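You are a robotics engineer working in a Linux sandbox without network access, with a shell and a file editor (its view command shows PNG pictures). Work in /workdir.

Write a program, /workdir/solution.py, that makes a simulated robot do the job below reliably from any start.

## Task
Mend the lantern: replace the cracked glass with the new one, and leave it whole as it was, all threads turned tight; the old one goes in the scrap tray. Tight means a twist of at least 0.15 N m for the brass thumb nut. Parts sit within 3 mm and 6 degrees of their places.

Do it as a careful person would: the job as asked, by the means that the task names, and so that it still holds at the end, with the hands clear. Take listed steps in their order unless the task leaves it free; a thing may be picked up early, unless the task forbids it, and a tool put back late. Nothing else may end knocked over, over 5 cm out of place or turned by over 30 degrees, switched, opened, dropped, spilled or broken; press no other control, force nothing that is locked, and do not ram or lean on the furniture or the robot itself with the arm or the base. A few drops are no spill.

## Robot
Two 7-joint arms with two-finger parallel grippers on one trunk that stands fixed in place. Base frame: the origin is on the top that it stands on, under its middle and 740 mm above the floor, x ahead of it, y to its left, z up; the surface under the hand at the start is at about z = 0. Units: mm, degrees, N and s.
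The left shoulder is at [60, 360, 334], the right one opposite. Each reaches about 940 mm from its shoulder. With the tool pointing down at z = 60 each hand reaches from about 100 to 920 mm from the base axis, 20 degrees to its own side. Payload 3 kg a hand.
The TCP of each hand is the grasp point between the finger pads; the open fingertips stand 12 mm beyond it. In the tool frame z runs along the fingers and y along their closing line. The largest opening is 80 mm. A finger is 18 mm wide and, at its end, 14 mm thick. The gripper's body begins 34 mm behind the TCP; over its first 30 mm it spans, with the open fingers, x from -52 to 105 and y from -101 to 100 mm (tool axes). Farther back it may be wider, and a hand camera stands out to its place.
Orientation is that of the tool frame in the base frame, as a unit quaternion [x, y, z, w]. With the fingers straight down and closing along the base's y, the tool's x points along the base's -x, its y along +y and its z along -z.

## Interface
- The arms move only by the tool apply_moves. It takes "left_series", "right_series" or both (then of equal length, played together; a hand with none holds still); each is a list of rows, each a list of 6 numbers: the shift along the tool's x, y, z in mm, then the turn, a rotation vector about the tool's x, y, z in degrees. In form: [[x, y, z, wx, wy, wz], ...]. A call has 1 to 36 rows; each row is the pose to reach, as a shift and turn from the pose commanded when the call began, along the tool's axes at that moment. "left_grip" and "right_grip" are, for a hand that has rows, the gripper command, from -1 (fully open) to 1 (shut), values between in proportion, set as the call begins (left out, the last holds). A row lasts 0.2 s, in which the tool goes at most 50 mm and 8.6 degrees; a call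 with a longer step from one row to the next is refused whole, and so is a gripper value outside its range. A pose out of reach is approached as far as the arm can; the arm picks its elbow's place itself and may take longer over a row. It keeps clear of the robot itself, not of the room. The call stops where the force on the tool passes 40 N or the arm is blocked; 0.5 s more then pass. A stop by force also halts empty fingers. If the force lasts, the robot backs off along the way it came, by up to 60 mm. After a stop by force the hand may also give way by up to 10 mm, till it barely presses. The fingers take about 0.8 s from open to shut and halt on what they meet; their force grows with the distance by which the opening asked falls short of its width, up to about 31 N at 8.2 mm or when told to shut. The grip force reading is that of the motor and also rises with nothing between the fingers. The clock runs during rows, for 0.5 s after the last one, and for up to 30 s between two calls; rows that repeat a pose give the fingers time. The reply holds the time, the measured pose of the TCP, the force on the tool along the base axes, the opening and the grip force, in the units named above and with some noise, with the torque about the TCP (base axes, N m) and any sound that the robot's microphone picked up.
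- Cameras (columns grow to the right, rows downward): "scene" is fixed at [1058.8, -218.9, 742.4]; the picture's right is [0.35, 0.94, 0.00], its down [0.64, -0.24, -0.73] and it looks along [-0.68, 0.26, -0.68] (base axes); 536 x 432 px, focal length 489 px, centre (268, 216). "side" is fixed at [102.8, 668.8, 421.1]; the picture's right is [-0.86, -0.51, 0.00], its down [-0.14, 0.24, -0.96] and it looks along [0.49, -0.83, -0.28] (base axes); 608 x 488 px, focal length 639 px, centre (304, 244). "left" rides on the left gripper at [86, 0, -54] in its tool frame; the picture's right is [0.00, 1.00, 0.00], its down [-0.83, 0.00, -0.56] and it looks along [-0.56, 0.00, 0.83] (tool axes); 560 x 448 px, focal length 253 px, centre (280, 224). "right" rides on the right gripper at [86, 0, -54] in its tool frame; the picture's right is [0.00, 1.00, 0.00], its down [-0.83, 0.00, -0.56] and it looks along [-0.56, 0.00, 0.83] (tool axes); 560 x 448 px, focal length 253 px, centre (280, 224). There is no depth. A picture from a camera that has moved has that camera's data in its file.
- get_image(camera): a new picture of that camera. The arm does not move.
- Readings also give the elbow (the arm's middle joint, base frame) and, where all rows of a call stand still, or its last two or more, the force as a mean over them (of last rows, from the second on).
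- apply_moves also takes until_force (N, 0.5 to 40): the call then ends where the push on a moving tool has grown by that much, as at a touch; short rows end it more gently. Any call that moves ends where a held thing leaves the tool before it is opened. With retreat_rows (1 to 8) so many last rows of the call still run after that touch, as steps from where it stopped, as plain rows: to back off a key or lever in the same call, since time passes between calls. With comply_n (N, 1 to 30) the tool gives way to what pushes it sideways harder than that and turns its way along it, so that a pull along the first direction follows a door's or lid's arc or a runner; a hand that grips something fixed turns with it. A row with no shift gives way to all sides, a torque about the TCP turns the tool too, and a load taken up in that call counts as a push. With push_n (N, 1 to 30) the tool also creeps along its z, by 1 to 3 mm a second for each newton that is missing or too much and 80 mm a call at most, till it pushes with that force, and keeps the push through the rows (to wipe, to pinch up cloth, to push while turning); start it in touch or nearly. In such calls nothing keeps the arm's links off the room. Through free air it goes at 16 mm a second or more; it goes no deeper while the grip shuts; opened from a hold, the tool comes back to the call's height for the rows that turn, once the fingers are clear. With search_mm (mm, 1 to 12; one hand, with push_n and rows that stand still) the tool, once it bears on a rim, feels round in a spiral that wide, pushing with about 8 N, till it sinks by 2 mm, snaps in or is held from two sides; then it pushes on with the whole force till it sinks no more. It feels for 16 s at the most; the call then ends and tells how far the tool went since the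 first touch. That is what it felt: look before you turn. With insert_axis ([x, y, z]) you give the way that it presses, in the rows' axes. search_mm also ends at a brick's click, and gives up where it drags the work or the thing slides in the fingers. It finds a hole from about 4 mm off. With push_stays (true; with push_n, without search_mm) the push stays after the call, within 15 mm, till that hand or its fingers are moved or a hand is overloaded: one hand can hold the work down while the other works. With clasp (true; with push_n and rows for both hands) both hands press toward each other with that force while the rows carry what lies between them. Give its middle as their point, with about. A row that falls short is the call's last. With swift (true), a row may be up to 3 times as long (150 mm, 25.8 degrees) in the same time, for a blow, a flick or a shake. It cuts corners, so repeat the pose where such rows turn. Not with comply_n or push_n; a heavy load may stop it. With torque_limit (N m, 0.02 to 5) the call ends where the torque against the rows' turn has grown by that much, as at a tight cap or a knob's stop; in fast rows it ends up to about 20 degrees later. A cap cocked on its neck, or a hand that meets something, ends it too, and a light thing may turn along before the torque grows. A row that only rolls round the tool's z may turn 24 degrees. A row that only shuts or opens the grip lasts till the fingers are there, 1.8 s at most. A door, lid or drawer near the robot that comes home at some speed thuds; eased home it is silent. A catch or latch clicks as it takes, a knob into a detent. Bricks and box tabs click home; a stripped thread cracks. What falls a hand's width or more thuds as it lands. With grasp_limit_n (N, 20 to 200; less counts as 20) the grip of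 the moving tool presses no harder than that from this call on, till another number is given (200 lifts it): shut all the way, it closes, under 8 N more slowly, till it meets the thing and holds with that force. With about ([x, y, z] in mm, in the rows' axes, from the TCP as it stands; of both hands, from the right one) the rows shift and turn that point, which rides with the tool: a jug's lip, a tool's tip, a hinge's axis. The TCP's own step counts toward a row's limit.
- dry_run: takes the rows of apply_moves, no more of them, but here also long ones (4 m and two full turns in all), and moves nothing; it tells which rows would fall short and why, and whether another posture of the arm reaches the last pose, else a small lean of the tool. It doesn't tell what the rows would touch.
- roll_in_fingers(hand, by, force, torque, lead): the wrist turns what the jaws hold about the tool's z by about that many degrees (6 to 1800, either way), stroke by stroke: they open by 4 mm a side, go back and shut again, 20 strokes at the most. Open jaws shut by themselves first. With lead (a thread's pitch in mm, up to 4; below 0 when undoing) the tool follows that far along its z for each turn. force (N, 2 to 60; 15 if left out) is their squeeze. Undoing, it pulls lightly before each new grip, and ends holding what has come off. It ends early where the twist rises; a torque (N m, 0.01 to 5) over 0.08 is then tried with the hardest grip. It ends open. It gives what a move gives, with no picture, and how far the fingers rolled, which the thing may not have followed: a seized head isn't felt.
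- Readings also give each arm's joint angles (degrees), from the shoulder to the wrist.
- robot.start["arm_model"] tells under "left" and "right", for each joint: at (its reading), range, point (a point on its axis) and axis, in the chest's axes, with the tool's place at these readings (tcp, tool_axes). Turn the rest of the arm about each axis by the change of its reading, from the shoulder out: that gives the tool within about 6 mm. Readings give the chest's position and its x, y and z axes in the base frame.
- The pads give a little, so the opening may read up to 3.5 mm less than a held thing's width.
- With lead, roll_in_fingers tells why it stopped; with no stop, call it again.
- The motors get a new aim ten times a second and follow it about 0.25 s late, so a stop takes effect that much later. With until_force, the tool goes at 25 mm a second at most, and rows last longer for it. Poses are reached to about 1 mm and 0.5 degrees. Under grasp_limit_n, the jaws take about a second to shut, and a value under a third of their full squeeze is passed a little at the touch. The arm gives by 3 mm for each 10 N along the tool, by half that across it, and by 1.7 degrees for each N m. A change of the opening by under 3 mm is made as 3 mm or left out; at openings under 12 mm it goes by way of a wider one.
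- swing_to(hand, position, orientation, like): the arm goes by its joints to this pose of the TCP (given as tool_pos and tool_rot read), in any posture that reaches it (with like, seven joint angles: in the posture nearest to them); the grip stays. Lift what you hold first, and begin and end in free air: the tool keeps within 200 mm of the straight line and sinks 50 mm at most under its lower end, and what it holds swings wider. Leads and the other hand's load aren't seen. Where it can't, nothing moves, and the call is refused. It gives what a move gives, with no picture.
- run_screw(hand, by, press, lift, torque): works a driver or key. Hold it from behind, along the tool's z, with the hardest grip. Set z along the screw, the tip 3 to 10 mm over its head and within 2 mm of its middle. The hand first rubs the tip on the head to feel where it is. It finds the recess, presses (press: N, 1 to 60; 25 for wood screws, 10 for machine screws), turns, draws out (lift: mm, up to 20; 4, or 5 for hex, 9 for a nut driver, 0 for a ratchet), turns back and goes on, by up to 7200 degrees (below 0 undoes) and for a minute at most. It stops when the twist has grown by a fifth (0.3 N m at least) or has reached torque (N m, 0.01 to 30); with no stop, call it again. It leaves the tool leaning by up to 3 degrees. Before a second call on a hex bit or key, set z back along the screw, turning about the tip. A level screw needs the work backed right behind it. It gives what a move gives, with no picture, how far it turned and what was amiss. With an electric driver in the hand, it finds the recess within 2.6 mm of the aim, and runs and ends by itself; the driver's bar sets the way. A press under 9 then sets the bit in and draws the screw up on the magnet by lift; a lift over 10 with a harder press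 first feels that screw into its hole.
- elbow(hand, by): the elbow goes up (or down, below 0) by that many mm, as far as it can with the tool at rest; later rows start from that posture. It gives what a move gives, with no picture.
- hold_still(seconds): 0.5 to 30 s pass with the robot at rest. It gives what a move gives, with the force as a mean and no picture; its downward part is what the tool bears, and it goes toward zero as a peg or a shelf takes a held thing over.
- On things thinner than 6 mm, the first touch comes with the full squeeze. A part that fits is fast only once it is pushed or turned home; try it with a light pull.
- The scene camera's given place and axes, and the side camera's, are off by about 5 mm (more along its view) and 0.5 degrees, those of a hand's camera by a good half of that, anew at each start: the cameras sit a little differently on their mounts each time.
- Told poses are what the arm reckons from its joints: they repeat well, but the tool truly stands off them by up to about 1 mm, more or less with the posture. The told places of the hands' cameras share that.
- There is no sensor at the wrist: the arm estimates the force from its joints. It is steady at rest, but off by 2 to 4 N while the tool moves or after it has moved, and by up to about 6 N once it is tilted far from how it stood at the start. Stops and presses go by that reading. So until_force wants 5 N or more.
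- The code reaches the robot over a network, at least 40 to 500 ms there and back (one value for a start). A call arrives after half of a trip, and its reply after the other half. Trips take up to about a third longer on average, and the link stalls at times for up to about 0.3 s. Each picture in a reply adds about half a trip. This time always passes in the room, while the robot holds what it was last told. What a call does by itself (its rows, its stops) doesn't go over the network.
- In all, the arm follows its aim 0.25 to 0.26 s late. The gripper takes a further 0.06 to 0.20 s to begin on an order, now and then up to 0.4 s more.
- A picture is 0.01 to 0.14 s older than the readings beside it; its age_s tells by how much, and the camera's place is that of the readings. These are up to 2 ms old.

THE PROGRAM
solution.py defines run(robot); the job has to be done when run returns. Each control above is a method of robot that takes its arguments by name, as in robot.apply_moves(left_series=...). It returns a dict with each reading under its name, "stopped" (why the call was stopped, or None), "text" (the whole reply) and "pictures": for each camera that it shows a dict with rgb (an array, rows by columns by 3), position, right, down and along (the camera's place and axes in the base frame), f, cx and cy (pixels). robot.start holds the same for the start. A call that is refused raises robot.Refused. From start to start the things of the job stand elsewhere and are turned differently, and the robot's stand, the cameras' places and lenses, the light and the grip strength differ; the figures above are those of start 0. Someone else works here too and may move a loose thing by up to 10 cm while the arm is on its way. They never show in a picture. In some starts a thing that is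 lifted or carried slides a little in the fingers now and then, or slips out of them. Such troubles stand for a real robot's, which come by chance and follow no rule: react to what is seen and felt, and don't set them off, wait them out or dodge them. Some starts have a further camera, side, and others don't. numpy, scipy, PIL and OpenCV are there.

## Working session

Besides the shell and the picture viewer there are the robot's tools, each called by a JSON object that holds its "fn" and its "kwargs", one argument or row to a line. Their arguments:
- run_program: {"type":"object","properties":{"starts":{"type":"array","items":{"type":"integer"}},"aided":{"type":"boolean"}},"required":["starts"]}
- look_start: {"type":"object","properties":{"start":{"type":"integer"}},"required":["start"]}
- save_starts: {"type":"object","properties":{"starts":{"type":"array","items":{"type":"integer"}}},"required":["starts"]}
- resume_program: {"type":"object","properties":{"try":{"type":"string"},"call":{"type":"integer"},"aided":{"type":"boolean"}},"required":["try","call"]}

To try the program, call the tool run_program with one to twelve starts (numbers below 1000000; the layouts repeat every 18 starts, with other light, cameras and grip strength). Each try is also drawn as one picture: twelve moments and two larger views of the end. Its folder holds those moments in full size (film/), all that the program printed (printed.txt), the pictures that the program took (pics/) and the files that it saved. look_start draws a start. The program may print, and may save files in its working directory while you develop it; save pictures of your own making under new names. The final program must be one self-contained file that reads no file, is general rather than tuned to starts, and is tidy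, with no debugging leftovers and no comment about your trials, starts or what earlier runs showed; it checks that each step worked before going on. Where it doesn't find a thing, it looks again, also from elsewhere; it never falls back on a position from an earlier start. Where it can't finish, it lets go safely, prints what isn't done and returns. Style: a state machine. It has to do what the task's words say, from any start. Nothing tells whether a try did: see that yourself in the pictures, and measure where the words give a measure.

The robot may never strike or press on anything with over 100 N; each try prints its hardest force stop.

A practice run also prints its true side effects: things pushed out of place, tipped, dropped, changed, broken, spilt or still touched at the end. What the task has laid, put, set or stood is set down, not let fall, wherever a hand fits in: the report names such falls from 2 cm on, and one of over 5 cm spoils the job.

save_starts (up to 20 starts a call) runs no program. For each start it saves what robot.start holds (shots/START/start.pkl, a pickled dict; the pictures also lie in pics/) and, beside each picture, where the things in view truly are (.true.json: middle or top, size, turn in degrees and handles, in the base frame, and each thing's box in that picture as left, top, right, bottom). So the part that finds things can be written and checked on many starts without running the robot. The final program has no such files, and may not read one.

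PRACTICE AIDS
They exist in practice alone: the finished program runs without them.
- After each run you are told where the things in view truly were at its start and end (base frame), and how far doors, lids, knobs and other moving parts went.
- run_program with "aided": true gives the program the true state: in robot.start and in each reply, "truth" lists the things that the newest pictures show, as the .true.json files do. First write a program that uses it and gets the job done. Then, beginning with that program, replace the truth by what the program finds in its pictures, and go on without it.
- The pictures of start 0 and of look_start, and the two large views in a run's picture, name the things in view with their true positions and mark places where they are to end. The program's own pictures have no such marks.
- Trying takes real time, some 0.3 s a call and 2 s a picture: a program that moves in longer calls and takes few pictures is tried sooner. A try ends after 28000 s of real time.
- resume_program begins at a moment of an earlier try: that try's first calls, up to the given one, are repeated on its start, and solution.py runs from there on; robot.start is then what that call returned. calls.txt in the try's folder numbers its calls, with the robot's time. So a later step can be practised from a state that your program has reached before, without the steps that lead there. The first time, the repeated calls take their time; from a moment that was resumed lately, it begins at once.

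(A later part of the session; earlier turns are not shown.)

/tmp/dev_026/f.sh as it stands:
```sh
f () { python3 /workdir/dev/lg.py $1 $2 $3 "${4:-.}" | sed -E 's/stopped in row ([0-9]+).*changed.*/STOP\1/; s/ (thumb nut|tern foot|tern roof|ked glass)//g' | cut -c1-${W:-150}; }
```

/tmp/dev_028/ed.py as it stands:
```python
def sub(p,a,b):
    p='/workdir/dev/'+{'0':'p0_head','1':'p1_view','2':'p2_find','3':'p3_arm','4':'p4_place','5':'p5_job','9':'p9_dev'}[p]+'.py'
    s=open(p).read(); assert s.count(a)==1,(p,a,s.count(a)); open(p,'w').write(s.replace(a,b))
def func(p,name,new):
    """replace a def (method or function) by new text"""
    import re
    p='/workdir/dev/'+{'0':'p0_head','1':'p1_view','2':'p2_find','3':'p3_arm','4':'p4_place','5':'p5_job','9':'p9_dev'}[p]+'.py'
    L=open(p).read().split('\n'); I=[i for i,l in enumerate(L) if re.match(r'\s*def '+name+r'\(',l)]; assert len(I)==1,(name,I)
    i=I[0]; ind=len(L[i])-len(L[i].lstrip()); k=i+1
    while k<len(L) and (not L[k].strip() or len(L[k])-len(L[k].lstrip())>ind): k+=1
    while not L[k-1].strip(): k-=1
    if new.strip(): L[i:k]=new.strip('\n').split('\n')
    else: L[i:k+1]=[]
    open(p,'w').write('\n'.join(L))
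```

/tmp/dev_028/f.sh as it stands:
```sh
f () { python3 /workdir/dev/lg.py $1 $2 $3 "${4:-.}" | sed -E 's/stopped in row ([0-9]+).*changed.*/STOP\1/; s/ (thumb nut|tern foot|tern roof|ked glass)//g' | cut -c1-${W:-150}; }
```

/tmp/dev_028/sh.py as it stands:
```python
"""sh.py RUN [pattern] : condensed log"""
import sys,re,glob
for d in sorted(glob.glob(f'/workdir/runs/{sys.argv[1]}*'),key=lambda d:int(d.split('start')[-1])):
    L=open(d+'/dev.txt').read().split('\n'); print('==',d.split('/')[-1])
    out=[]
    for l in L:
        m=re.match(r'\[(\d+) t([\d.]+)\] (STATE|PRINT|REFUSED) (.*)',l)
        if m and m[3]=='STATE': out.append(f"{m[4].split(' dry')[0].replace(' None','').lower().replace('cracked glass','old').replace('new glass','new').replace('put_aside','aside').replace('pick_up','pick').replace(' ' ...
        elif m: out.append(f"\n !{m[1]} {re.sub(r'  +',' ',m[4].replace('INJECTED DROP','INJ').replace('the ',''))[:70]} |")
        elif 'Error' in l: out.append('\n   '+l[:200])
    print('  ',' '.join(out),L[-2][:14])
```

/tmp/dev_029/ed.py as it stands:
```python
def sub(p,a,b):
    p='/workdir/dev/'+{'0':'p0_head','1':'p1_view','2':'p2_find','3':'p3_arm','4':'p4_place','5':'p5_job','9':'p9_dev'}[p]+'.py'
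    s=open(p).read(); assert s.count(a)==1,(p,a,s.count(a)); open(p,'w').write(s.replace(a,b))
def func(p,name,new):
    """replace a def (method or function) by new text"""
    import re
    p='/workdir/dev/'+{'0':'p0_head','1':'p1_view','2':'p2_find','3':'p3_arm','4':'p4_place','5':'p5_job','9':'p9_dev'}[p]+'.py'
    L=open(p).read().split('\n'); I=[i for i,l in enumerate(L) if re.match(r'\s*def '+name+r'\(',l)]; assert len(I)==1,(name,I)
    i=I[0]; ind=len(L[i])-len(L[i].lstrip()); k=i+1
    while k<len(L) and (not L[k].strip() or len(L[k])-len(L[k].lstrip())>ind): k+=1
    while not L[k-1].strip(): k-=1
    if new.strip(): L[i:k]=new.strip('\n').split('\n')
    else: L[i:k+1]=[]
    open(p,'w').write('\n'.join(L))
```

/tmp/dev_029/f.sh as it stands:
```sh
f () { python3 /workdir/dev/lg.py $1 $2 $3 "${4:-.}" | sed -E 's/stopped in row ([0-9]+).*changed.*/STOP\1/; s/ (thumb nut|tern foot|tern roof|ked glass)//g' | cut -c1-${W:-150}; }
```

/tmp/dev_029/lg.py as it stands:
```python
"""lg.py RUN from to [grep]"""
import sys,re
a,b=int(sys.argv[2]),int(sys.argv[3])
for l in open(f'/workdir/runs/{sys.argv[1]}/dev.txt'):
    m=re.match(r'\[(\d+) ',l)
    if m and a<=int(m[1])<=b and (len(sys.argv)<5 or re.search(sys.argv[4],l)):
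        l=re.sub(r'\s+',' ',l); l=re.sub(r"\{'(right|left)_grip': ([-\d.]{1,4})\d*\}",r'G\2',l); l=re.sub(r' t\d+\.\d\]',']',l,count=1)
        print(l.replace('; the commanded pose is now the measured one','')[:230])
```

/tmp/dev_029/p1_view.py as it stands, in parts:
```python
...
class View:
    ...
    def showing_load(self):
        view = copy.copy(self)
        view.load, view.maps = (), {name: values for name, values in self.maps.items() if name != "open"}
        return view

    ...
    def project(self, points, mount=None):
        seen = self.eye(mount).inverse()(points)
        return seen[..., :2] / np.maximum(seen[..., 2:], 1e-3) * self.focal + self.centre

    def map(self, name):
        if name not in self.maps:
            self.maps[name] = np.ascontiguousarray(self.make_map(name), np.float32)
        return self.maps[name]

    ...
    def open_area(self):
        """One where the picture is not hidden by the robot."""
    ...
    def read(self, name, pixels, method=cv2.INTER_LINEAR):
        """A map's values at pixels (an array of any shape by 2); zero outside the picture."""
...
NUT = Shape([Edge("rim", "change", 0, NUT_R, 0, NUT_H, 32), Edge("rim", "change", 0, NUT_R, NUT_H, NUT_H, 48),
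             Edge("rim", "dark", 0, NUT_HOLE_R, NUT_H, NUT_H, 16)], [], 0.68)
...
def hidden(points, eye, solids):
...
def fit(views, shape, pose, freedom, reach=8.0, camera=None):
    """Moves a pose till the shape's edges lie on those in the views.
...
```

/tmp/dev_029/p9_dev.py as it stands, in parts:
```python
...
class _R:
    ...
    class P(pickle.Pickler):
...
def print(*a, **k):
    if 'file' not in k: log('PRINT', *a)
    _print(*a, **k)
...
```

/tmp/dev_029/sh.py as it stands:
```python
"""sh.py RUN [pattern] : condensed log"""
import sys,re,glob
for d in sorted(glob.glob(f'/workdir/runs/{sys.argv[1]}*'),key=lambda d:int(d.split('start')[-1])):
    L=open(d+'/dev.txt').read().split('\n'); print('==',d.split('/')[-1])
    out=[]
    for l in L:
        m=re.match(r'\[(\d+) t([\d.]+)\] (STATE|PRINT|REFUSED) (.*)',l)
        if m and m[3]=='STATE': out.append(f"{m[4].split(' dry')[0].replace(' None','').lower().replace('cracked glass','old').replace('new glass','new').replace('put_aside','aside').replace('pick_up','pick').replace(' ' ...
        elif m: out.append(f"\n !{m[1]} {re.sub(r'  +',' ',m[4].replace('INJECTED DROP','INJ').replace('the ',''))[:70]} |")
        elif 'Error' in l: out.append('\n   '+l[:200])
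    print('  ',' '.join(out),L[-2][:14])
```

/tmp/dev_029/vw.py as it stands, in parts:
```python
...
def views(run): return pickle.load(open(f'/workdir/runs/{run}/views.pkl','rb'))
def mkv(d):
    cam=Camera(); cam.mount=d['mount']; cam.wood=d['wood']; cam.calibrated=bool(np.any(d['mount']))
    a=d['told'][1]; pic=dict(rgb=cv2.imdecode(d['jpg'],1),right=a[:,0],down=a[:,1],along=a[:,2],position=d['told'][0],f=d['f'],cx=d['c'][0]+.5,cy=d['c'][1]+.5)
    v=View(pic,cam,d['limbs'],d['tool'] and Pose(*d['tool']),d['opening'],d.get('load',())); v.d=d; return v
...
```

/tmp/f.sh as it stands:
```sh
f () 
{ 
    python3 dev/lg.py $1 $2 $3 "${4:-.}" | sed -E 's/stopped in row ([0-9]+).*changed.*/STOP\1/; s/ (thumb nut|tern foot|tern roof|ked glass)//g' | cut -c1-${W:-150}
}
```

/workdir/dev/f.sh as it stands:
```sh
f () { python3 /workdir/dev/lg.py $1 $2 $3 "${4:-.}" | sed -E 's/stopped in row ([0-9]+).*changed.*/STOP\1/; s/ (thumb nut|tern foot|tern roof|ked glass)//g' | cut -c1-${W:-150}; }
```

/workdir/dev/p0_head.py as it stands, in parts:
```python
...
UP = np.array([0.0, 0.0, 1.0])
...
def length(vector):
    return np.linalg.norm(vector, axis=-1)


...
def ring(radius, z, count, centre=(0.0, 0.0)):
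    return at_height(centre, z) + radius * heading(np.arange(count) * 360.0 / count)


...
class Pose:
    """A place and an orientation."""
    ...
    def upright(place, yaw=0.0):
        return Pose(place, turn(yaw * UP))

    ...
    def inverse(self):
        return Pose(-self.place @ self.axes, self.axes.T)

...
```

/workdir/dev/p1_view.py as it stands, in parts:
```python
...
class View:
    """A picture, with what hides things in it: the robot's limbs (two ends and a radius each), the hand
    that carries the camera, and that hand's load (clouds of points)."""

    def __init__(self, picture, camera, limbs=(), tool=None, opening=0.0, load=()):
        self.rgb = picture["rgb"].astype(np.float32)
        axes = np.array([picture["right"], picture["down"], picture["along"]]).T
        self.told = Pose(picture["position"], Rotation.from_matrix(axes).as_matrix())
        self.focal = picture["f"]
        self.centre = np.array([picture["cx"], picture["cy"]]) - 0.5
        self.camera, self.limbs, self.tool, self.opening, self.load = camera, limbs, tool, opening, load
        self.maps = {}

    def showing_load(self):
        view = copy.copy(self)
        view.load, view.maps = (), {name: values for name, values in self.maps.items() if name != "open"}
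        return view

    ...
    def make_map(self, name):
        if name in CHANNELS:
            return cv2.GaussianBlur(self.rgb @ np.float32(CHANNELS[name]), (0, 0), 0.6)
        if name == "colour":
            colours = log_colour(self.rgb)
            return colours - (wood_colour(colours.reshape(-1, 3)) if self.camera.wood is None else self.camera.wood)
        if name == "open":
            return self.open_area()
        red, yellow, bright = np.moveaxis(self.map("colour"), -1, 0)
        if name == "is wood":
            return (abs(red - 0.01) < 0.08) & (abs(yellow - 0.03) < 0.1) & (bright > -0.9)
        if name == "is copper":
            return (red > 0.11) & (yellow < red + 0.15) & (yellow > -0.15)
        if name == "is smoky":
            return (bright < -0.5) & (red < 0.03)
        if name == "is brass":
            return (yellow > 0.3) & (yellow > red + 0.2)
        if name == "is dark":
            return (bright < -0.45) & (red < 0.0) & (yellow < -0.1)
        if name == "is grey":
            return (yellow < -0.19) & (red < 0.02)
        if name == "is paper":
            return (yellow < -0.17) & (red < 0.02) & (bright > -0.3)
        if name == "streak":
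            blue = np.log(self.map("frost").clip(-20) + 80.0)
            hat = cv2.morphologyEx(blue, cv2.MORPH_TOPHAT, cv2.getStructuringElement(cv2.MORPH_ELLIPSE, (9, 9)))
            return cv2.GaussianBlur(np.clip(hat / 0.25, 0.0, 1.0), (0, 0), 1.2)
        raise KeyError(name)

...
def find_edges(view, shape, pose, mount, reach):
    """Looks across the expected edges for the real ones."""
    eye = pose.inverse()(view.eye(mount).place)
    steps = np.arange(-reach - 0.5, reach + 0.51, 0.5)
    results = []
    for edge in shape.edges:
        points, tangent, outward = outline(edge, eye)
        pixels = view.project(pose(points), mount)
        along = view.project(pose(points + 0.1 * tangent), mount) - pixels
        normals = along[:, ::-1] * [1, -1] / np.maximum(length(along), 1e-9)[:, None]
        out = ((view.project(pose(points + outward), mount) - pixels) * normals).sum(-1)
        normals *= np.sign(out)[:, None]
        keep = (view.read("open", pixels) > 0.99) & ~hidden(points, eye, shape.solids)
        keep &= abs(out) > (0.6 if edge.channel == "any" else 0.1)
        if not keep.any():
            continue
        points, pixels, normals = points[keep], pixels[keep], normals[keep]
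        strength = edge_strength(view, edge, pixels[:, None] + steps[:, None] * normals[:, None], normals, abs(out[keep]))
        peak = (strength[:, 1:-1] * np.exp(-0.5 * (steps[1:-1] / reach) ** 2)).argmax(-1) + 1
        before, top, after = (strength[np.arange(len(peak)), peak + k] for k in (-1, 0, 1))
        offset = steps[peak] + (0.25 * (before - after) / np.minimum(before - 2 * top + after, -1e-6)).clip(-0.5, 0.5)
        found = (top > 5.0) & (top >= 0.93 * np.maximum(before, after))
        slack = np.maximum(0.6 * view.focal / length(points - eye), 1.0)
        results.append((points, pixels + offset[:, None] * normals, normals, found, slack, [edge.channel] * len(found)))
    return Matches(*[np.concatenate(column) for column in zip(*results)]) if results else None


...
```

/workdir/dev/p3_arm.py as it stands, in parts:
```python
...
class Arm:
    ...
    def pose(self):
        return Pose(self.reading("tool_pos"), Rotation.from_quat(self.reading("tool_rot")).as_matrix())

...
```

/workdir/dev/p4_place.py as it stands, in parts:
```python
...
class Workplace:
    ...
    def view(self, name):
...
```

View /tmp/o.png

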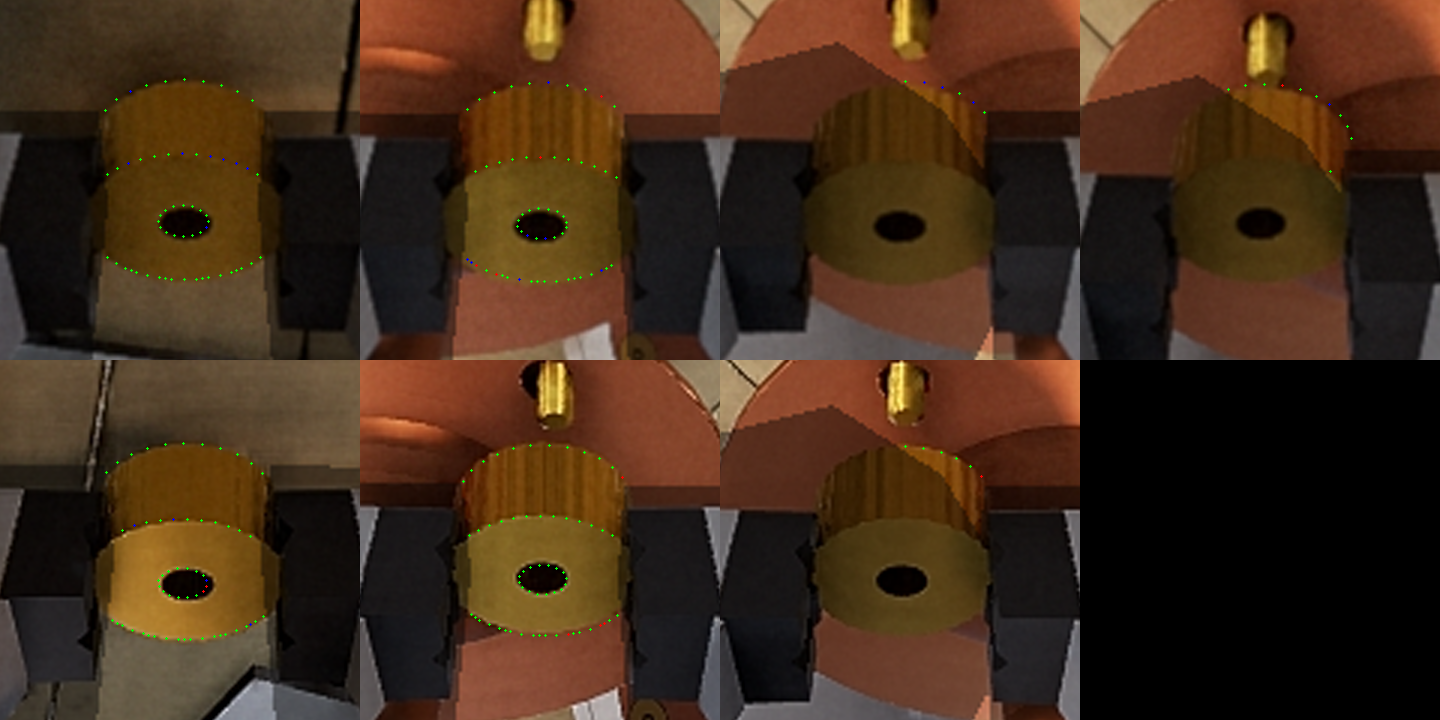

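```bash
cd /workdir; cat > /tmp/e.py <<'EOF'
import sys; sys.path.insert(0,'/workdir/dev')
from ed import *
sub('1','''    that carries the camera, and that hand's load (clouds of points)."""
''','''    that carries the camera, and that hand's load (clouds of points)."""
    FAR = 10000.0
''')
sub('1','''if name != "open"}''','''if name not in ("open", "range")}''')
sub('1','''        if name == "open":
            return self.open_area()
''','''        if name == "range":
            return self.free_range()
        if name == "open":
            return self.map("range") >= self.FAR
''')
func('1','open_area','''
    def free_range(self):
        """For each pixel: how far from the eye things can be without the robot hiding them."""
        ball, eye = np.r_[ring(1.0, 0.0, 8), ring(0.7, 0.7, 6), ring(0.7, -0.7, 6)], self.eye()
        limbs = [(np.linspace(start, end, 6)[:, None] + radius * ball).reshape(-1, 3) for start, end, radius in self.limbs]
        bodies = [(length(points - eye.place).min(), points) for points in limbs] + [(0.0, points) for points in self.load]
        if self.tool is not None:
            gap, slack = self.opening / 2, 0.5 if self.camera.calibrated else 6.0
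            boxes = [((-9, 9), (side * gap, side * (gap + 14)), (-10, 12)) for side in (-1, 1)]
            boxes += [((-11, 11), (side * (gap + 4), side * (gap + 30)), (-45, -10)) for side in (-1, 1)]
            boxes += [((-30, 22), (-100, 100), (-50, -36))]
            for box in boxes:
                spans = [(min(span) - slack, max(span) + slack) for span in box]
                bodies.append((0.0, self.tool(np.stack(np.meshgrid(*spans), -1).reshape(-1, 3))))
        ranges = np.full(self.rgb.shape[:2], self.FAR, np.float32)
        for distance, points in sorted(bodies, key=lambda body: -body[0]):
            points = points[eye.inverse()(points)[:, 2] > 10.0]
            if len(points):
                cv2.fillConvexPoly(ranges, cv2.convexHull(self.project(points).astype(np.int32)), float(distance))
        return cv2.erode(np.pad(ranges[2:-2, 2:-2], 2), None)
''')
sub('1','''keep = (view.read("open", pixels) > 0.99) & ~hidden(points, eye, shape.solids)''','''keep = (view.read("range", pixels) > length(points - eye)) & ~hidden(points, eye, shape.solids)''')
EOF
python3 /tmp/e.py; cat > /tmp/t.py <<'EOF'
import sys; sys.path.insert(0,'/workdir/dev')
from vw import *
for run,ns in (('030_start7',(100,102,103,111)),('030_start151',(118,120,121))):
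    V=views(run)
    for n in ns:
        v=mkv(V[n]).showing_load(); t=[x for x in V[n]['truth'] if 'nut' in x['name']]
        t=min(t,key=lambda x:length(np.array(x['centre'])-v.tool.place)); P=Pose.upright(np.array(t['centre'])-6*UP)
        r=fit([v],NUT,Pose(P.place,Pose.upright(P.place,v.tool.yaw).axes),(0.5,0.5,6,0,6,0),5.0); print(run,n,r.pose.place-P.place,r.support,r.good)
EOF
python3 /tmp/t.py; for s in 2 3 5 6 8 10 11 13 16; do python3 dev/sh.py 030_start$s | cut -c1-330 | sed -E 's/ (thumb nut|tern roof|ked glass).{0,12}\|/ |/'; done
```

```text
030_start7 100 [-0.2  0.2  0.2] 0.9782608695652174 True
030_start7 102 [-0.3 -0.   0.4] 1.0 True
030_start7 103 [-0.3  0.3  0.4] 1.0 True
030_start7 111 [-0.2  0.2  0.6] 0.96 True
030_start151 118 [-0.4  0.2  0.2] 1.0 True
030_start151 120 [-0.1  0.2 -0.3] 0.9795918367346939 True
030_start151 121 [ 0.   0.2 -0.2] 1.0 True
== 030_start2
   survey@0 unscrew:nut@24 aside:nut@149 
 !151 PUT_ASIDE: nut left fingers | search:nut@154 
 !172 noted nut TABLE [562.7 42.9 6. ] tilt 0 axis 0 thumb nut [499.0, -73.0 | unscrew:nut@172 
 !172 LIE flat | pick:nut@172 aside:nut@184 search:nut@192 
 !218 LIE side | 
 !218 noted nut ASTRAY [379.3 230.4 13. ] tilt 95 axis -49 | pick:nut@218 
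 !218 PICK_UP: right arm finds no way | search:nut@220 
 !252 noted nut ASTRAY [379.9 231.2 12.6] tilt 90 axis 131 | pick:nut@252 aside:nut@261 search:nut@269 
 !295 noted nut TABLE [381.2 231.9 6. ] tilt 0 axis 0 thumb nut [499.0, -73. | unscrew:nut@295 
 !295 LIE flat | pick:nut@295 aside:nut@307 search:nut@316 
 !342 noted nut ASTRAY [380.6 232.3 13.1] tilt 96 axis -55 | pick:nut@342 aside:nut@352 search:nut@360 
 !389 noted nut ASTRAY [377. 233.8 5.6] tilt 180 axis -90 | pick:nut@389 aside:nut@402 search:nut@414 
 !439 noted nut ASTRAY [ 639.5 -442.1 13.4] tilt 99 axis 83 | pick:nut@439 aside:nut@449 search:nut@459 
 !478 noted nut TABLE [ 642.7 -441.3 6. ] tilt 0 axis 0 | unscrew:nut@478 aside:nut@604 pick:roof@613 aside:roof@627 pick:old@636 scrap:old@650 pick:new@660 seat_glass:new@670 pick:roof@681 seat_roof:roof@693 pick:nut@707 set_nut:nut@720 tighten:nut@739 pick:nut@935 set_nut:nut@949 tighten:nut@966 inspect@11
 !1166 The lantern is mended, and cracked glass is in tray. | [1166 t1658.8]
== 030_start205
   survey@0 unscrew:nut@90 aside:nut@216 unscrew:nut@226 
 !226 LIE flat | pick:nut@226 aside:nut@238 
 !592 PUT_ASIDE: right arm finds no way | aside:nut@596 
 !772 PUT_ASIDE: right arm finds no way | aside:nut@776 
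 !952 PUT_ASIDE: right arm finds no way | aside:nut@956 
 !1132 PUT_ASIDE: right arm finds no way | aside:nut@1136 
 !1312 PUT_ASIDE: right arm finds no way | aside:nut@1316 
 !1492 PUT_ASIDE: right arm finds no way | aside:nut@1496 
 !1672 PUT_ASIDE: right arm finds no way | aside:nut@1676 
 !1861 Not done: cracked glass is not in its place; new glass is not in its p | [1861 t847.5] 
== 030_start3
   survey@0 unscrew:nut@24 aside:nut@150 unscrew:nut@160 
 !160 LIE flat | pick:nut@160 aside:nut@172 search:nut@181 
 !206 LIE side | 
 !206 noted nut ASTRAY [421.1 204.8 13.2] tilt 88 axis -39 | pick:nut@206 aside:nut@216 search:nut@224 
 !248 noted nut ASTRAY [428.9 196.7 12.7] tilt 89 axis 142 | pick:nut@248 aside:nut@256 search:nut@265 
 !284 noted nut TABLE [419.6 208.1 6. ] tilt 0 axis 0 thumb nut [533.0, -107 | unscrew:nut@284 
 !284 LIE flat | pick:nut@284 
 !294 PICK_UP: fingers missed nut | search:nut@297 
 !316 noted nut TABLE [378.6 240.9 6. ] tilt 0 axis 0 thumb nut [533.0, -107 | unscrew:nut@316 aside:nut@442 pick:roof@451 aside:roof@463 pick:old@472 scrap:old@486 pick:new@496 seat_glass:new@510 pick:roof@519 seat_roof:roof@533 pick:nut@549 set_nut:nut@563 tighten:nut@580 pick:nut@754 set_nut:nut@767 tighten:nut@784 inspect@95
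 !966 The lantern is mended, and cracked glass is in tray. | [966 t1497.7] 
== 030_start5
   survey@0 unscrew:nut@24 aside:nut@182 
 !185 PUT_ASIDE: nut left fingers | search:nut@188 
 !206 noted nut TABLE [585.3 9.4 6. ] tilt 0 axis 0 thumb nut [427.0, -73.0, | unscrew:nut@206 
 !206 LIE flat | pick:nut@206 aside:nut@216 search:nut@224 
 !249 LIE side | 
 !249 noted nut ASTRAY [517.2 82.2 12.9] tilt 91 axis 144 | pick:nut@249 aside:nut@260 
 !262 PUT_ASIDE: nut left fingers | search:nut@265 
 !283 noted nut ASTRAY [537.2 74.2 5.6] tilt 180 axis -90  | pick:nut@283 aside:nut@294 search:nut@302 
 !327 noted nut ASTRAY [517.2 80.4 13.3] tilt 95 axis 151 | pick:nut@327 aside:nut@337 search:nut@345 
 !364 noted nut TABLE [521.8 83.8 6. ] tilt 0 axis 0 thumb nut [427.0, -73.0 | unscrew:nut@364 
 !364 LIE flat | pick:nut@364 aside:nut@372 search:nut@381 
 !406 noted nut ASTRAY [602.4 -71.2 12.9] tilt 87 axis 80 | pick:nut@406 aside:nut@418 search:nut@426 
 !444 noted nut TABLE [606.4 -71.5 6. ] tilt 0 axis 0 thumb nut [427.0, -73. | unscrew:nut@444 aside:nut@568 pick:roof@578 aside:roof@590 pick:old@599 scrap:old@612 
 !614 SCRAP: cracked glass left fingers | search:old@617 
 !653 noted cracked glass TRAY [ 538.9 -174.4 32. ] tilt 91 axis 108 glass [ | pick:new@653 seat_glass:new@667 pick:roof@676 seat_roof:roof@690 
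 !698 SEAT_ROOF: roof has slid in fingers | aside:roof@700 pick:roof@709 seat_roof:roof@721 pick:nut@737 set_nut:nut@751 tighten:nut@769 pick:nut@994 set_nut:nut@1006 tighten:nut@1022 inspect@1236 done@1245 
 !1245 The lantern is mended, and cracked glass is in tray. | [1245 t2100.2]
== 030_start6
   survey@0 unscrew:nut@24 aside:nut@169 unscrew:nut@179 
 !179 LIE flat | pick:nut@179 aside:nut@191 
 !197 PUT_ASIDE: nut left fingers | search:nut@200 
 !236 LIE side | 
 !236 noted nut ASTRAY [401.5 289.5 13.3] tilt 85 axis -18 | pick:nut@236 aside:nut@247 search:nut@259 
 !326 noted nut ASTRAY [350.8 279.9 5.7] tilt 180 axis -90  | pick:nut@326 
 !362 PICK_UP: nut left fingers | search:nut@365 
 !392 noted nut ASTRAY [351.4 280.3 5.8] tilt 180 axis -90 | pick:nut@392 aside:nut@414 search:nut@426 
 !499 noted nut ASTRAY [355.1 279.5 12.9] tilt 93 axis 4 | pick:nut@499 aside:nut@511 search:nut@522 
 !589 noted nut TABLE [350.7 279.7 6. ] tilt 0 axis 0 thumb nut [498.0, -73. | unscrew:nut@589 
 !589 LIE flat | pick:nut@589 aside:nut@624 search:nut@637 
 !710 noted nut ASTRAY [354.6 279.9 12.9] tilt 93 axis -176 | pick:nut@710 aside:nut@722 search:nut@733 
 !760 noted nut TABLE [162.5 64. 6. ] tilt 0 axis 0 thumb nut [498.0, -73.0, | unscrew:nut@760 aside:nut@879 
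 !881 PUT_ASIDE: right arm did not get there: stopped in row 20 (right hand) | aside:nut@883 
 !885 PUT_ASIDE: right arm did not get there: stopped in row 13 (right hand) | aside:nut@887 pick:roof@897 aside:roof@915 pick:old@924 scrap:old@938 pick:new@948 aside:new@962 pick:new@971 seat_glass:new@983 pick:roof@995 seat_roof:roof@1009 pick:nut@1024 set_nut:nut@1035 
 !1037 SET_NUT: nut left fingers | search:nut@1040 
 !1058 noted nut TABLE [231.5 63.8 6. ] tilt 0 axis 0 thumb nut [594.0, 86.0, | pick:nut@1058 set_nut:nut@1070 tighten:nut@1088 pick:nut@1326 set_nut:nut@1340 tighten:nut@1357 inspect@1529 done@1538 
 !1538 The lantern is mended, and cracked glass is in tray. | [1538 t1991.0]
== 030_start8
   survey@0 unscrew:nut@24 aside:nut@161 unscrew:nut@170 
 !170 LIE flat | pick:nut@170 aside:nut@182 
 !184 PUT_ASIDE: nut left fingers | search:nut@187 
 !205 noted nut TABLE [424.6 198.4 6. ] tilt 0 axis 0 thumb nut [498.0, -73. | unscrew:nut@205 
 !205 LIE flat | pick:nut@205 aside:nut@217 search:nut@226 
 !251 noted nut ASTRAY [432.3 180.4 12.7] tilt 89 axis 135 | pick:nut@251 aside:nut@263 search:nut@272 
 !291 noted nut TABLE [433. 186.4 6. ] tilt 0 axis 0 thumb nut [498.0, -73.0 | unscrew:nut@291 aside:nut@417 
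 !419 PUT_ASIDE: nut left fingers | search:nut@422 
 !431 noted nut LANTERN [493.8 -76.3 142.7] tilt 0 axis 0 | unscrew:nut@431 aside:nut@458 pick:roof@467 aside:roof@481 pick:old@490 scrap:old@504 pick:new@514 seat_glass:new@528 pick:roof@537 seat_roof:roof@551 pick:nut@567 set_nut:nut@581 tighten:nut@597 pick:nut@795 set_nut:nut@809 tighten:nut@827 inspect@10
 !1032 The lantern is mended, and cracked glass is in tray. | [1032 t1676.3]
== 030_start10
   survey@0 unscrew:nut@24 aside:nut@166 unscrew:nut@176 
 !176 LIE flat | pick:nut@176 aside:nut@188 search:nut@198 
 !294 LIE side | 
 !294 noted nut ASTRAY [361.4 278.4 13. ] tilt 86 axis 6 | pick:nut@294 aside:nut@306 search:nut@315 
 !405 noted nut ASTRAY [358.9 277.5 5.9] tilt 180 axis -90  | pick:nut@405 aside:nut@422 search:nut@432 
 !528 noted nut ASTRAY [361.4 278.9 12.9] tilt 93 axis 177 | pick:nut@528 aside:nut@540 search:nut@549 
 !639 noted nut TABLE [357.5 280.6 6. ] tilt 0 axis 0 thumb nut [497.0, -72. | unscrew:nut@639 
 !639 LIE flat | pick:nut@639 aside:nut@655 search:nut@664 
 !705 noted nut ASTRAY [314.4 208. 13.1] tilt 85 axis -9 | pick:nut@705 aside:nut@717 search:nut@726 
 !816 noted nut TABLE [358.3 277.3 6. ] tilt 0 axis 0 thumb nut [497.0, -72. | unscrew:nut@816 aside:nut@947 pick:roof@956 aside:roof@970 pick:old@979 scrap:old@992 pick:new@1005 seat_glass:new@1019 pick:roof@1031 seat_roof:roof@1045 pick:nut@1061 set_nut:nut@1074 tighten:nut@1092 pick:nut@1288 set_nut:nut@1302 tighten:nut@1319 
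 !1487 The lantern is mended, and cracked glass is in tray. | [1487 t1609.4]
== 030_start11
   survey@0 unscrew:nut@24 aside:nut@181 unscrew:nut@190 
 !190 LIE flat | pick:nut@190 aside:nut@199 search:nut@208 
 !233 LIE side | 
 !233 noted nut ASTRAY [ 615.1 -204.2 13.3] tilt 90 axis 109 | pick:nut@233 aside:nut@241 search:nut@249 
 !268 noted nut ASTRAY [ 615.7 -205.2 6. ] tilt 180 axis -90  | pick:nut@268 aside:nut@280 search:nut@288 
 !313 noted nut ASTRAY [ 614. -204.5 13. ] tilt 87 axis 145 | pick:nut@313 aside:nut@325 search:nut@333 
 !352 noted nut TABLE [ 616.3 -205.1 6. ] tilt 0 axis 0 | unscrew:nut@352 
 !352 LIE flat | pick:nut@352 
 !362 PICK_UP: fingers missed nut | search:nut@365 
 !384 noted nut TABLE [ 538.4 -267.1 6. ] tilt 0 axis 0 | unscrew:nut@384 aside:nut@508 pick:roof@517 aside:roof@529 pick:old@538 scrap:old@552 pick:new@562 seat_glass:new@576 pick:roof@588 seat_roof:roof@602 pick:nut@618 aside:nut@629 pick:nut@639 set_nut:nut@653 tighten:nut@671 pick:nut@889 set_nut:nut@903
 !1127 The lantern is mended, and cracked glass is in tray. | [1127 t1733.5]
== 030_start13
   survey@0 unscrew:nut@24 aside:nut@151 
 !153 PUT_ASIDE: nut left fingers | search:nut@156 
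 !165 noted nut LANTERN [417.6 -67.7 143. ] tilt 0 axis 0 | unscrew:nut@165 
 !181 UNSCREW: lantern turns along with nut | unscrew:nut@184 aside:nut@211 unscrew:nut@220 
 !220 LIE flat | pick:nut@220 aside:nut@230 search:nut@238 
 !264 LIE side | 
 !264 noted nut ASTRAY [444.3 116.6 12.9] tilt 87 axis -81 | pick:nut@264 aside:nut@276 search:nut@284 
 !303 noted nut ASTRAY [411.8 152.1 5.6] tilt 180 axis -90  | pick:nut@303 aside:nut@315 search:nut@324 
 !349 noted nut ASTRAY [ 698.2 -145.6 12.9] tilt 93 axis -92 | pick:nut@349 aside:nut@361 search:nut@370 
 !389 noted nut TABLE [419.5 154.7 6. ] tilt 0 axis 0 thumb nut [521.0, -104 | unscrew:nut@389 
 !389 LIE flat | pick:nut@389 aside:nut@401 
 !403 PUT_ASIDE: nut left fingers | search:nut@406 
 !424 noted nut ASTRAY [589.5 -58.2 5.6] tilt 180 axis -90 | pick:nut@424 aside:nut@436 search:nut@445 
 !470 noted nut ASTRAY [425. 154.1 12.6] tilt 90 axis -70 | pick:nut@470 aside:nut@482 search:nut@490 
 !509 noted nut TABLE [420.2 155.6 6. ] tilt 0 axis 0 thumb nut [521.0, -104 | unscrew:nut@509 aside:nut@635 pick:roof@644 aside:roof@656 pick:old@666 scrap:old@678 pick:new@688 seat_glass:new@700 pick:roof@712 seat_roof:roof@724 pick:nut@739 
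 !747 PICK_UP: nut has moved | pick:nut@750 aside:nut@764 pick:nut@774 set_nut:nut@788 
 !790 SET_NUT: nut left fingers | search:nut@793 
 !811 noted nut TABLE [ 675.7 -135.2 6. ] tilt 0 axis 0 | pick:nut@811 set_nut:nut@825 tighten:nut@843 pick:nut@1023 set_nut:nut@1033 tighten:nut@1051 inspect@1274 done@1283 
 !1283 The lantern is mended, and cracked glass is in tray. | [1283 t2392.5]
== 030_start16
   survey@0 unscrew:nut@24 aside:nut@156 unscrew:nut@166 
 !166 LIE flat | pick:nut@166 aside:nut@176 search:nut@184 
 !209 LIE side | 
 !209 noted nut ASTRAY [481.7 191.7 12.9] tilt 87 axis -42 | pick:nut@209 aside:nut@221 search:nut@229 
 !248 noted nut ASTRAY [516.7 171.5 5.8] tilt 180 axis -90 | pick:nut@248 
 !257 PICK_UP: fingers missed nut | search:nut@260 
 !279 noted nut ASTRAY [445.3 222.7 6.4] tilt 180 axis -90 | pick:nut@279 aside:nut@291 search:nut@300 
 !325 noted nut ASTRAY [554.7 144.9 13.4] tilt 86 axis -49 | pick:nut@325 aside:nut@337 search:nut@345 
 !364 noted nut TABLE [519. 180.7 6. ] tilt 0 axis 0 thumb nut [498.0, -72.0 | unscrew:nut@364 
 !364 LIE flat | pick:nut@364 aside:nut@374 search:nut@383 
 !407 noted nut ASTRAY [218. 132.1 12.9] tilt 92 axis -138 | pick:nut@407 aside:nut@417 search:nut@425 
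 !444 noted nut ASTRAY [515.4 170.5 6.3] tilt 180 axis -90  | pick:nut@444 aside:nut@456 search:nut@464 
 !489 noted nut ASTRAY [553.6 145.4 12.9] tilt 90 axis -49 | pick:nut@489 aside:nut@498 search:nut@506 
 !525 noted nut TABLE [516.4 169.4 6. ] tilt 0 axis 0 thumb nut [498.0, -72. | unscrew:nut@525 aside:nut@651 pick:roof@660 aside:roof@672 pick:old@681 scrap:old@693 pick:new@703 aside:new@715 pick:new@724 seat_glass:new@736 pick:roof@748 seat_roof:roof@762 pick:nut@778 set_nut:nut@791 tighten:nut@806 pick:nut@1042 set_nut:nut@10
 !1265 The lantern is mended, and cracked glass is in tray. | [1265 t2032.3]
```

```bash
cd /workdir; . dev/f.sh; W=190 f 030_start6 877 890 | grep -v "^\[[0-9]*\] dry"; echo; W=190 f 030_start13 149 212 '^(?!.*guesses)' | grep -v "NUT_UNDER" | head -70
```

```text
[877] r 2 [501. -73.4 153.8] y-189.4 tilt0.2 F[-0.3, 0.3, -2.5] Tz-0.06 w24.1 g35.0 
[878] r 5 {'until_force': 12.0} [502. -73.4 170.7] y-189.4 tilt0.2 F[-0.1, 0.9, -1.7] Tz-0.11 w24.1 g34.7 
[879] fit NUT [108] [501.7 -72.9 156.4] y-189.4 t0.4 d[-0.2 0.1 0.6] s1.00 ok [501.0, -73.0, 162.0] y-142.0 t0 | [162.0, 64.0, 6.0] y-170.0 t0 
[879] STATE PUT_ASIDE nut dry 377 real 1147 cpu 57 
[881] r 29 [586.1 60. 113.3] y88.4 tilt0.6 F[-0.7, 1.1, -2.6] Tz-0.19 w24.1 g34.9 stopped in row 20 (right hand): the arm was blocked (forearm on something outside) 
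[881] PRINT PUT_ASIDE: the right arm did not get there: stopped in row 20 (right hand): the arm was blocked (forearm on something outside) 
[883] r 3 {'until_force': 15.0} [585.8 60.1 123.1] y88.4 tilt0.6 F[0.3, 1.4, -2.6] Tz0.01 w24.1 g35.3 
[883] STATE PUT_ASIDE nut dry 379 real 1159 cpu 60 
[885] r 14 [595.5 85.6 67.3] y76.0 tilt0.6 F[0.9, 0.7, -1.6] Tz0.05 w24.1 g35.4 stopped in row 13 (right hand): the arm was blocked (forearm on something outside) 
[885] PRINT PUT_ASIDE: the right arm did not get there: stopped in row 13 (right hand): the arm was blocked (forearm on something outside) 
[887] r 3 {'until_force': 15.0} [595. 85.8 77.4] y76.0 tilt0.7 F[-1.1, 1.3, -1.6] Tz-0.04 w24.1 g35.1 
[887] STATE PUT_ASIDE nut dry 381 real 1170 cpu 62 
[889] r 7 [593.4 85.8 39.3] y76.1 tilt0.0 F[-0.6, -0.1, -0.4] Tz0.06 w24.1 g35.0 
[890] fit NUT [109] [593.7 86.5 25. ] y76.1 t0.1 d[-0.2 0.4 0. ] s1.00 ok [593.0, 86.0, 31.0] y124.0 t0 | [162.0, 64.0, 6.0] y-170.0 t0 

[149] r 2 [417.8 -67.6 154.2] y-9.9 tilt0.5 F[0.6, -0.2, -1.5] Tz0.0 w24.1 g42.5 
[150] r 5 {'until_force': 12.0} [417.8 -67.6 170.1] y-9.9 tilt0.6 F[0.1, -0.3, -0.4] Tz-0.05 w24.1 g42.7 
[151] fit NUT [26] [417.7 -67.5 155.6] y-9.9 t0.3 d[ 0.2 -0.1 0.8] s1.00 ok [498.0, -143.0, 137.0] y137.0 t0 | [418.0, -67.0, 161.0] y34.0 t1 
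[151] STATE PUT_ASIDE nut dry 7 real 286 cpu 4 
[153] r 36 [417.5 -67.9 207.3] y-9.8 tilt0.5 F[0.6, 1.5, -0.6] Tz-0.06 w0.0 g29.3 stopped in row 5 (right hand): the held thing left the tool 
[153] PRINT PUT_ASIDE: the nut left the fingers 
[154] r 1 G0.75 [417.5 -67.9 207.1] y-9.8 tilt0.5 F[0.7, 1.5, -0.9] Tz-0.06 w9.9 g0.1 
[156] r 2 {'until_force': 15.0} [417.5 -68.1 217. ] y-9.8 tilt0.6 F[0.4, -0.9, -0.8] Tz-0.06 w9.9 g0.1 
[156] STATE SEARCH nut dry 9 real 294 cpu 6 
[158] r 22 G-1.0 [417.2 -68.1 276. ] y-250.9 tilt0.0 F[0.2, -0.2, -1.0] Tz0.03 w79.9 g0.1 
[161] r 12 G-1.0 [417.3 -67.6 275.6] y39.3 tilt0.1 F[0.5, 0.0, 0.4] Tz-0.04 w79.9 g0.1 
[164] r 12 G-1.0 [417.5 -67.9 275.9] y-30.7 tilt0.1 F[-0.4, 0.9, -0.8] Tz-0.1 w79.9 g0.2 
[165] fit NUT [27, 28, 29] [417.6 -67.7 137. ] y0.0 t0.0 d[ 0.1 -0.2 -0. ] s0.90 ok [498.0, -143.0, 137.0] y137.0 t0 | [417.0, -67.0, 143.0] y30.0 t0 
[165] fit NUT [27, 28, 29] [417.6 -67.7 137. ] y0.0 t0.0 d[-0.1 -0.5 -2.6] s0.90 ok [498.0, -143.0, 137.0] y137.0 t0 | [417.0, -67.0, 143.0] y30.0 t0 
[165] fit NUT [27, 28, 29] [407.3 -45.2 88.9] y0.0 t0.0 d[ 1.6 -4.3 5.3] s0.08 BAD [498.0, -143.0, 137.0] y137.0 t0 | [417.0, -67.0, 143.0] y30.0 t0 
[165] fit NUT [27, 28, 29] [411.6 -29. 37.7] y0.0 t0.0 d[ 3.1 -6.2 17.3] s0.02 BAD [498.0, -143.0, 137.0] y137.0 t0 | [417.0, -67.0, 143.0] y30.0 t0 
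[165] fit NUT [27, 28, 29] [468.5 -38.4 8.6] y0.0 t0.0 d[-7.6 -4.9 8.6] s0.17 BAD [498.0, -143.0, 137.0] y137.0 t0 | [417.0, -67.0, 143.0] y30.0 t0 
[165] fit NUT [27] [417.9 -67.3 136.5] y0.0 t0.8 d[ 0.2 0.4 -0.5] s0.95 ok [498.0, -143.0, 137.0] y137.0 t0 | [417.0, -67.0, 143.0] y30.0 t0 
[165] fit NUT [28] [417.4 -67.3 137.2] y-0.0 t1.7 d[-0.3 0.4 0.3] s0.75 ok [498.0, -143.0, 137.0] y137.0 t0 | [417.0, -67.0, 143.0] y30.0 t0 
[165] fit NUT [29] [423.4 -71.4 131.1] y-1.5 t19.7 d[ 5.8 -3.7 -5.9] s0.81 ok [498.0, -143.0, 137.0] y137.0 t0 | [417.0, -67.0, 143.0] y30.0 t0 
[165] PRINT noted nut LANTERN [417.6 -67.7 143. ] tilt 0 axis 0 [498.0, -143.0, 137.0] y137.0 t0 | [417.0, -67.0, 143.0] y30.0 t0 
[165] STATE UNSCREW nut dry 12 real 306 cpu 6 
[167] r 14 G0.05 [417.5 -68. 211.3] y-73.3 tilt0.2 F[0.7, 0.7, 0.4] Tz0.07 w38.3 g0.0 
[168] fit LANTERN [30] [ 457.9 -105.1 0. ] y-222.8 t0.0 d[0.2 0.1 0. ] s0.97 ok [458.0, -105.0, 71.0] y137.0 t0 
[169] r 4 [417. -67. 176.3] y-73.2 tilt0.2 F[-0.1, 0.2, 0.3] Tz0.13 w38.3 g0.0 
[170] r 2 [418. -67.7 176.5] y-73.3 tilt0.3 F[-0.1, 0.5, 1.3] Tz-0.08 w38.3 g0.0 
[171] r 2 [417.7 -68.4 177.4] y-73.3 tilt0.4 F[0.6, 0.7, -1.2] Tz0.02 w38.3 g0.0 
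[172] fit LANTERN [31] [ 458. -105.8 0. ] y-222.8 t0.0 d[ 0.1 -0.7 0. ] s0.95 ok [458.0, -105.0, 71.0] y137.0 t0 
[173] r 4 [417.6 -68.5 177.1] y-7.9 tilt0.3 F[0.1, 0.6, -0.5] Tz0.0 w38.3 g0.1 
[174] fit NUT [31, 32] [417.4 -67.7 137.6] y-223.2 t0.0 d[-0.1 0.1 0.6] s0.99 ok [498.0, -143.0, 137.0] y137.0 t0 | [417.0, -67.0, 143.0] y30.0 t0 
[175] r 10 [417.3 -67.4 165.5] y-73.3 tilt0.2 F[0.4, 0.0, 0.0] Tz-0.06 w38.3 g0.1 
[176] r 5 {'until_force': 7.0} [417.1 -67.5 151.4] y-73.2 tilt0.2 F[-0.5, 0.6, 0.8] Tz0.0 w38.3 g0.1 
[177] r 1 G1.0 [417.2 -67.4 151.6] y-73.2 tilt0.2 F[-0.1, 1.2, 0.9] Tz0.0 w23.4 g42.9 
[178] r 19 [417. -68. 151.4] y-9.1 tilt0.3 F[-0.5, -3.9, 1.3] Tz-0.48 w22.4 g43.0 
[179] fit LANTERN [33] [464.2 -93.3 0. ] y-223.2 t0.0 d[ 6.7 12.1 0. ] s0.32 BAD [469.0, -86.0, 71.0] y161.0 t0 
[179] best_fit 12 of 21 
[179] fit LANTERN [33] [470. -86.5 0. ] y-207.2 t0.0 d[3.7 6.3 0. ] s0.90 ok [469.0, -86.0, 71.0] y161.0 t0 
[180] r 7 [417.2 -67.9 151.3] y-31.9 tilt0.3 F[1.1, -0.7, 0.3] Tz0.09 w22.4 g42.8 
[181] fit LANTERN [34] [469.9 -86.4 0. ] y-199.7 t0.0 d[ 0.7 -0.2 0. ] s0.85 ok [469.0, -86.0, 71.0] y161.0 t0 
[181] PRINT UNSCREW: the lantern turns along with the nut 
[182] r 1 G0.19 [417.3 -67.9 151.3] y-32.0 tilt0.3 F[1.2, -0.4, 0.0] Tz0.08 w32.3 g0.0 
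[184] r 4 {'until_force': 15.0} [417.1 -67.5 167.7] y-32.0 tilt0.3 F[1.2, 0.9, 0.2] Tz0.1 w32.3 g0.0 
[184] STATE UNSCREW nut dry 14 real 343 cpu 7 
[186] r 8 G0.05 [417.6 -66.8 211.8] y-54.4 tilt0.3 F[0.4, 0.0, 0.2] Tz0.0 w37.6 g0.1 
[187] fit LANTERN [35] [469.4 -86.3 0. ] y-199.4 t0.0 d[ 0.2 -0.1 0. ] s0.89 ok [469.0, -86.0, 71.0] y161.0 t0 
[188] r 4 [416.8 -68.7 176.5] y-54.8 tilt0.3 F[0.7, -0.1, -0.2] Tz-0.1 w37.6 g0.0 
[189] r 2 [418.3 -68.1 176.4] y-54.8 tilt0.3 F[-0.1, -0.3, 0.4] Tz-0.04 w37.6 g0.0 
[190] r 2 [417.4 -67.6 176.2] y-54.8 tilt0.3 F[-0.3, 0.3, -0.6] Tz0.01 w37.6 g0.0 
[191] fit LANTERN [36] [469.6 -86.5 0. ] y-199.4 t0.0 d[ 0.3 -0.1 0. ] s0.93 ok [469.0, -86.0, 71.0] y161.0 t0 
[192] r 4 [417.4 -67.6 175.9] y15.5 tilt0.3 F[0.0, 0.1, 0.6] Tz-0.07 w37.6 g0.0 
[193] fit NUT [36, 37] [417.1 -67.9 137.6] y-199.4 t0.0 d[-0.4 0.2 0.6] s0.99 ok [521.0, -104.0, 137.0] y161.0 t0 | [417.0, -68.0, 143.0] y34.0 t0 
[194] r 11 [416.2 -68.4 165.6] y-54.8 tilt0.2 F[0.0, -1.0, -0.4] Tz-0.05 w37.6 g0.1 
[195] r 2 [417.7 -67.6 165.7] y-54.7 tilt0.2 F[0.4, 0.2, -0.3] Tz-0.05 w37.6 g0.0 
[196] r 2 [417.5 -67.6 165.6] y-54.7 tilt0.2 F[1.5, -0.4, -0.7] Tz0.02 w37.6 g0.1 
[197] r 5 {'until_force': 7.0} [417.1 -68.5 152. ] y-54.7 tilt0.2 F[0.7, 0.2, 0.1] Tz-0.01 w37.6 g0.0 
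[198] r 1 G1.0 [417.3 -68.4 152.1] y-54.7 tilt0.2 F[1.1, 0.3, -0.1] Tz0.02 w24.1 g42.9 
[199] r 21 [417.2 -67.8 152.1] y15.2 tilt0.3 F[0.1, 1.2, 0.8] Tz0.08 w24.1 g43.0 
[200] fit LANTERN [38] [470. -86.4 0. ] y-199.4 t0.0 d[ 1. -0.2 0. ] s0.80 ok [469.0, -86.0, 71.0] y161.0 t0 
[201] r 4 G0.19 [417.2 -67.9 152. ] y-54.9 tilt0.3 F[-0.4, -0.7, 0.2] Tz-0.05 w32.0 g0.1 
[202] r 4 G1.0 [417.1 -67.9 151.9] y15.5 tilt0.2 F[0.0, 1.0, 0.5] Tz0.03 w22.4 g43.5 
[203] r 4 G0.19 [417.1 -68.1 151.7] y-55.2 tilt0.3 F[0.4, 1.5, 0.4] Tz0.1 w32.3 g0.1 
[204] r 4 G1.0 [417.2 -68.3 151.7] y15.3 tilt0.2 F[0.2, 0.5, 0.6] Tz0.03 w24.1 g43.2 
[205] r 4 G0.19 [417.1 -68.1 151.4] y-55.3 tilt0.3 F[0.2, -0.9, 0.3] Tz-0.02 w32.0 g0.0 
[206] r 4 G1.0 [417.1 -67.9 151.3] y15.6 tilt0.1 F[-0.4, 0.2, 1.4] Tz0.08 w22.4 g43.0 
[207] r 4 G0.19 [417.3 -67.6 151.6] y-55.1 tilt0.3 F[-1.0, 0.4, 0.3] Tz-0.1 w32.3 g0.1 
[208] r 4 G1.0 [417.3 -67.7 151.5] y15.5 tilt0.1 F[0.4, -1.0, 0.1] Tz-0.02 w24.1 g43.2 
[209] r 2 [417. -68. 153.6] y15.4 tilt0.1 F[-0.3, -0.2, -1.2] Tz0.04 w24.1 g43.3 
[210] r 5 {'until_force': 12.0} [417. -67.8 170.5] y15.4 tilt0.1 F[0.0, -0.1, -0.2] Tz-0.08 w24.1 g42.9 
[211] fit NUT [39] [417. -67.8 156.6] y15.4 t0.3 d[0.1 0.2 0.6] s1.00 ok [521.0, -104.0, 137.0] y161.0 t0 | [417.0, -68.0, 162.0] y19.0 t0 
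[211] STATE PUT_ASIDE nut dry 15 real 394 cpu 7 
```

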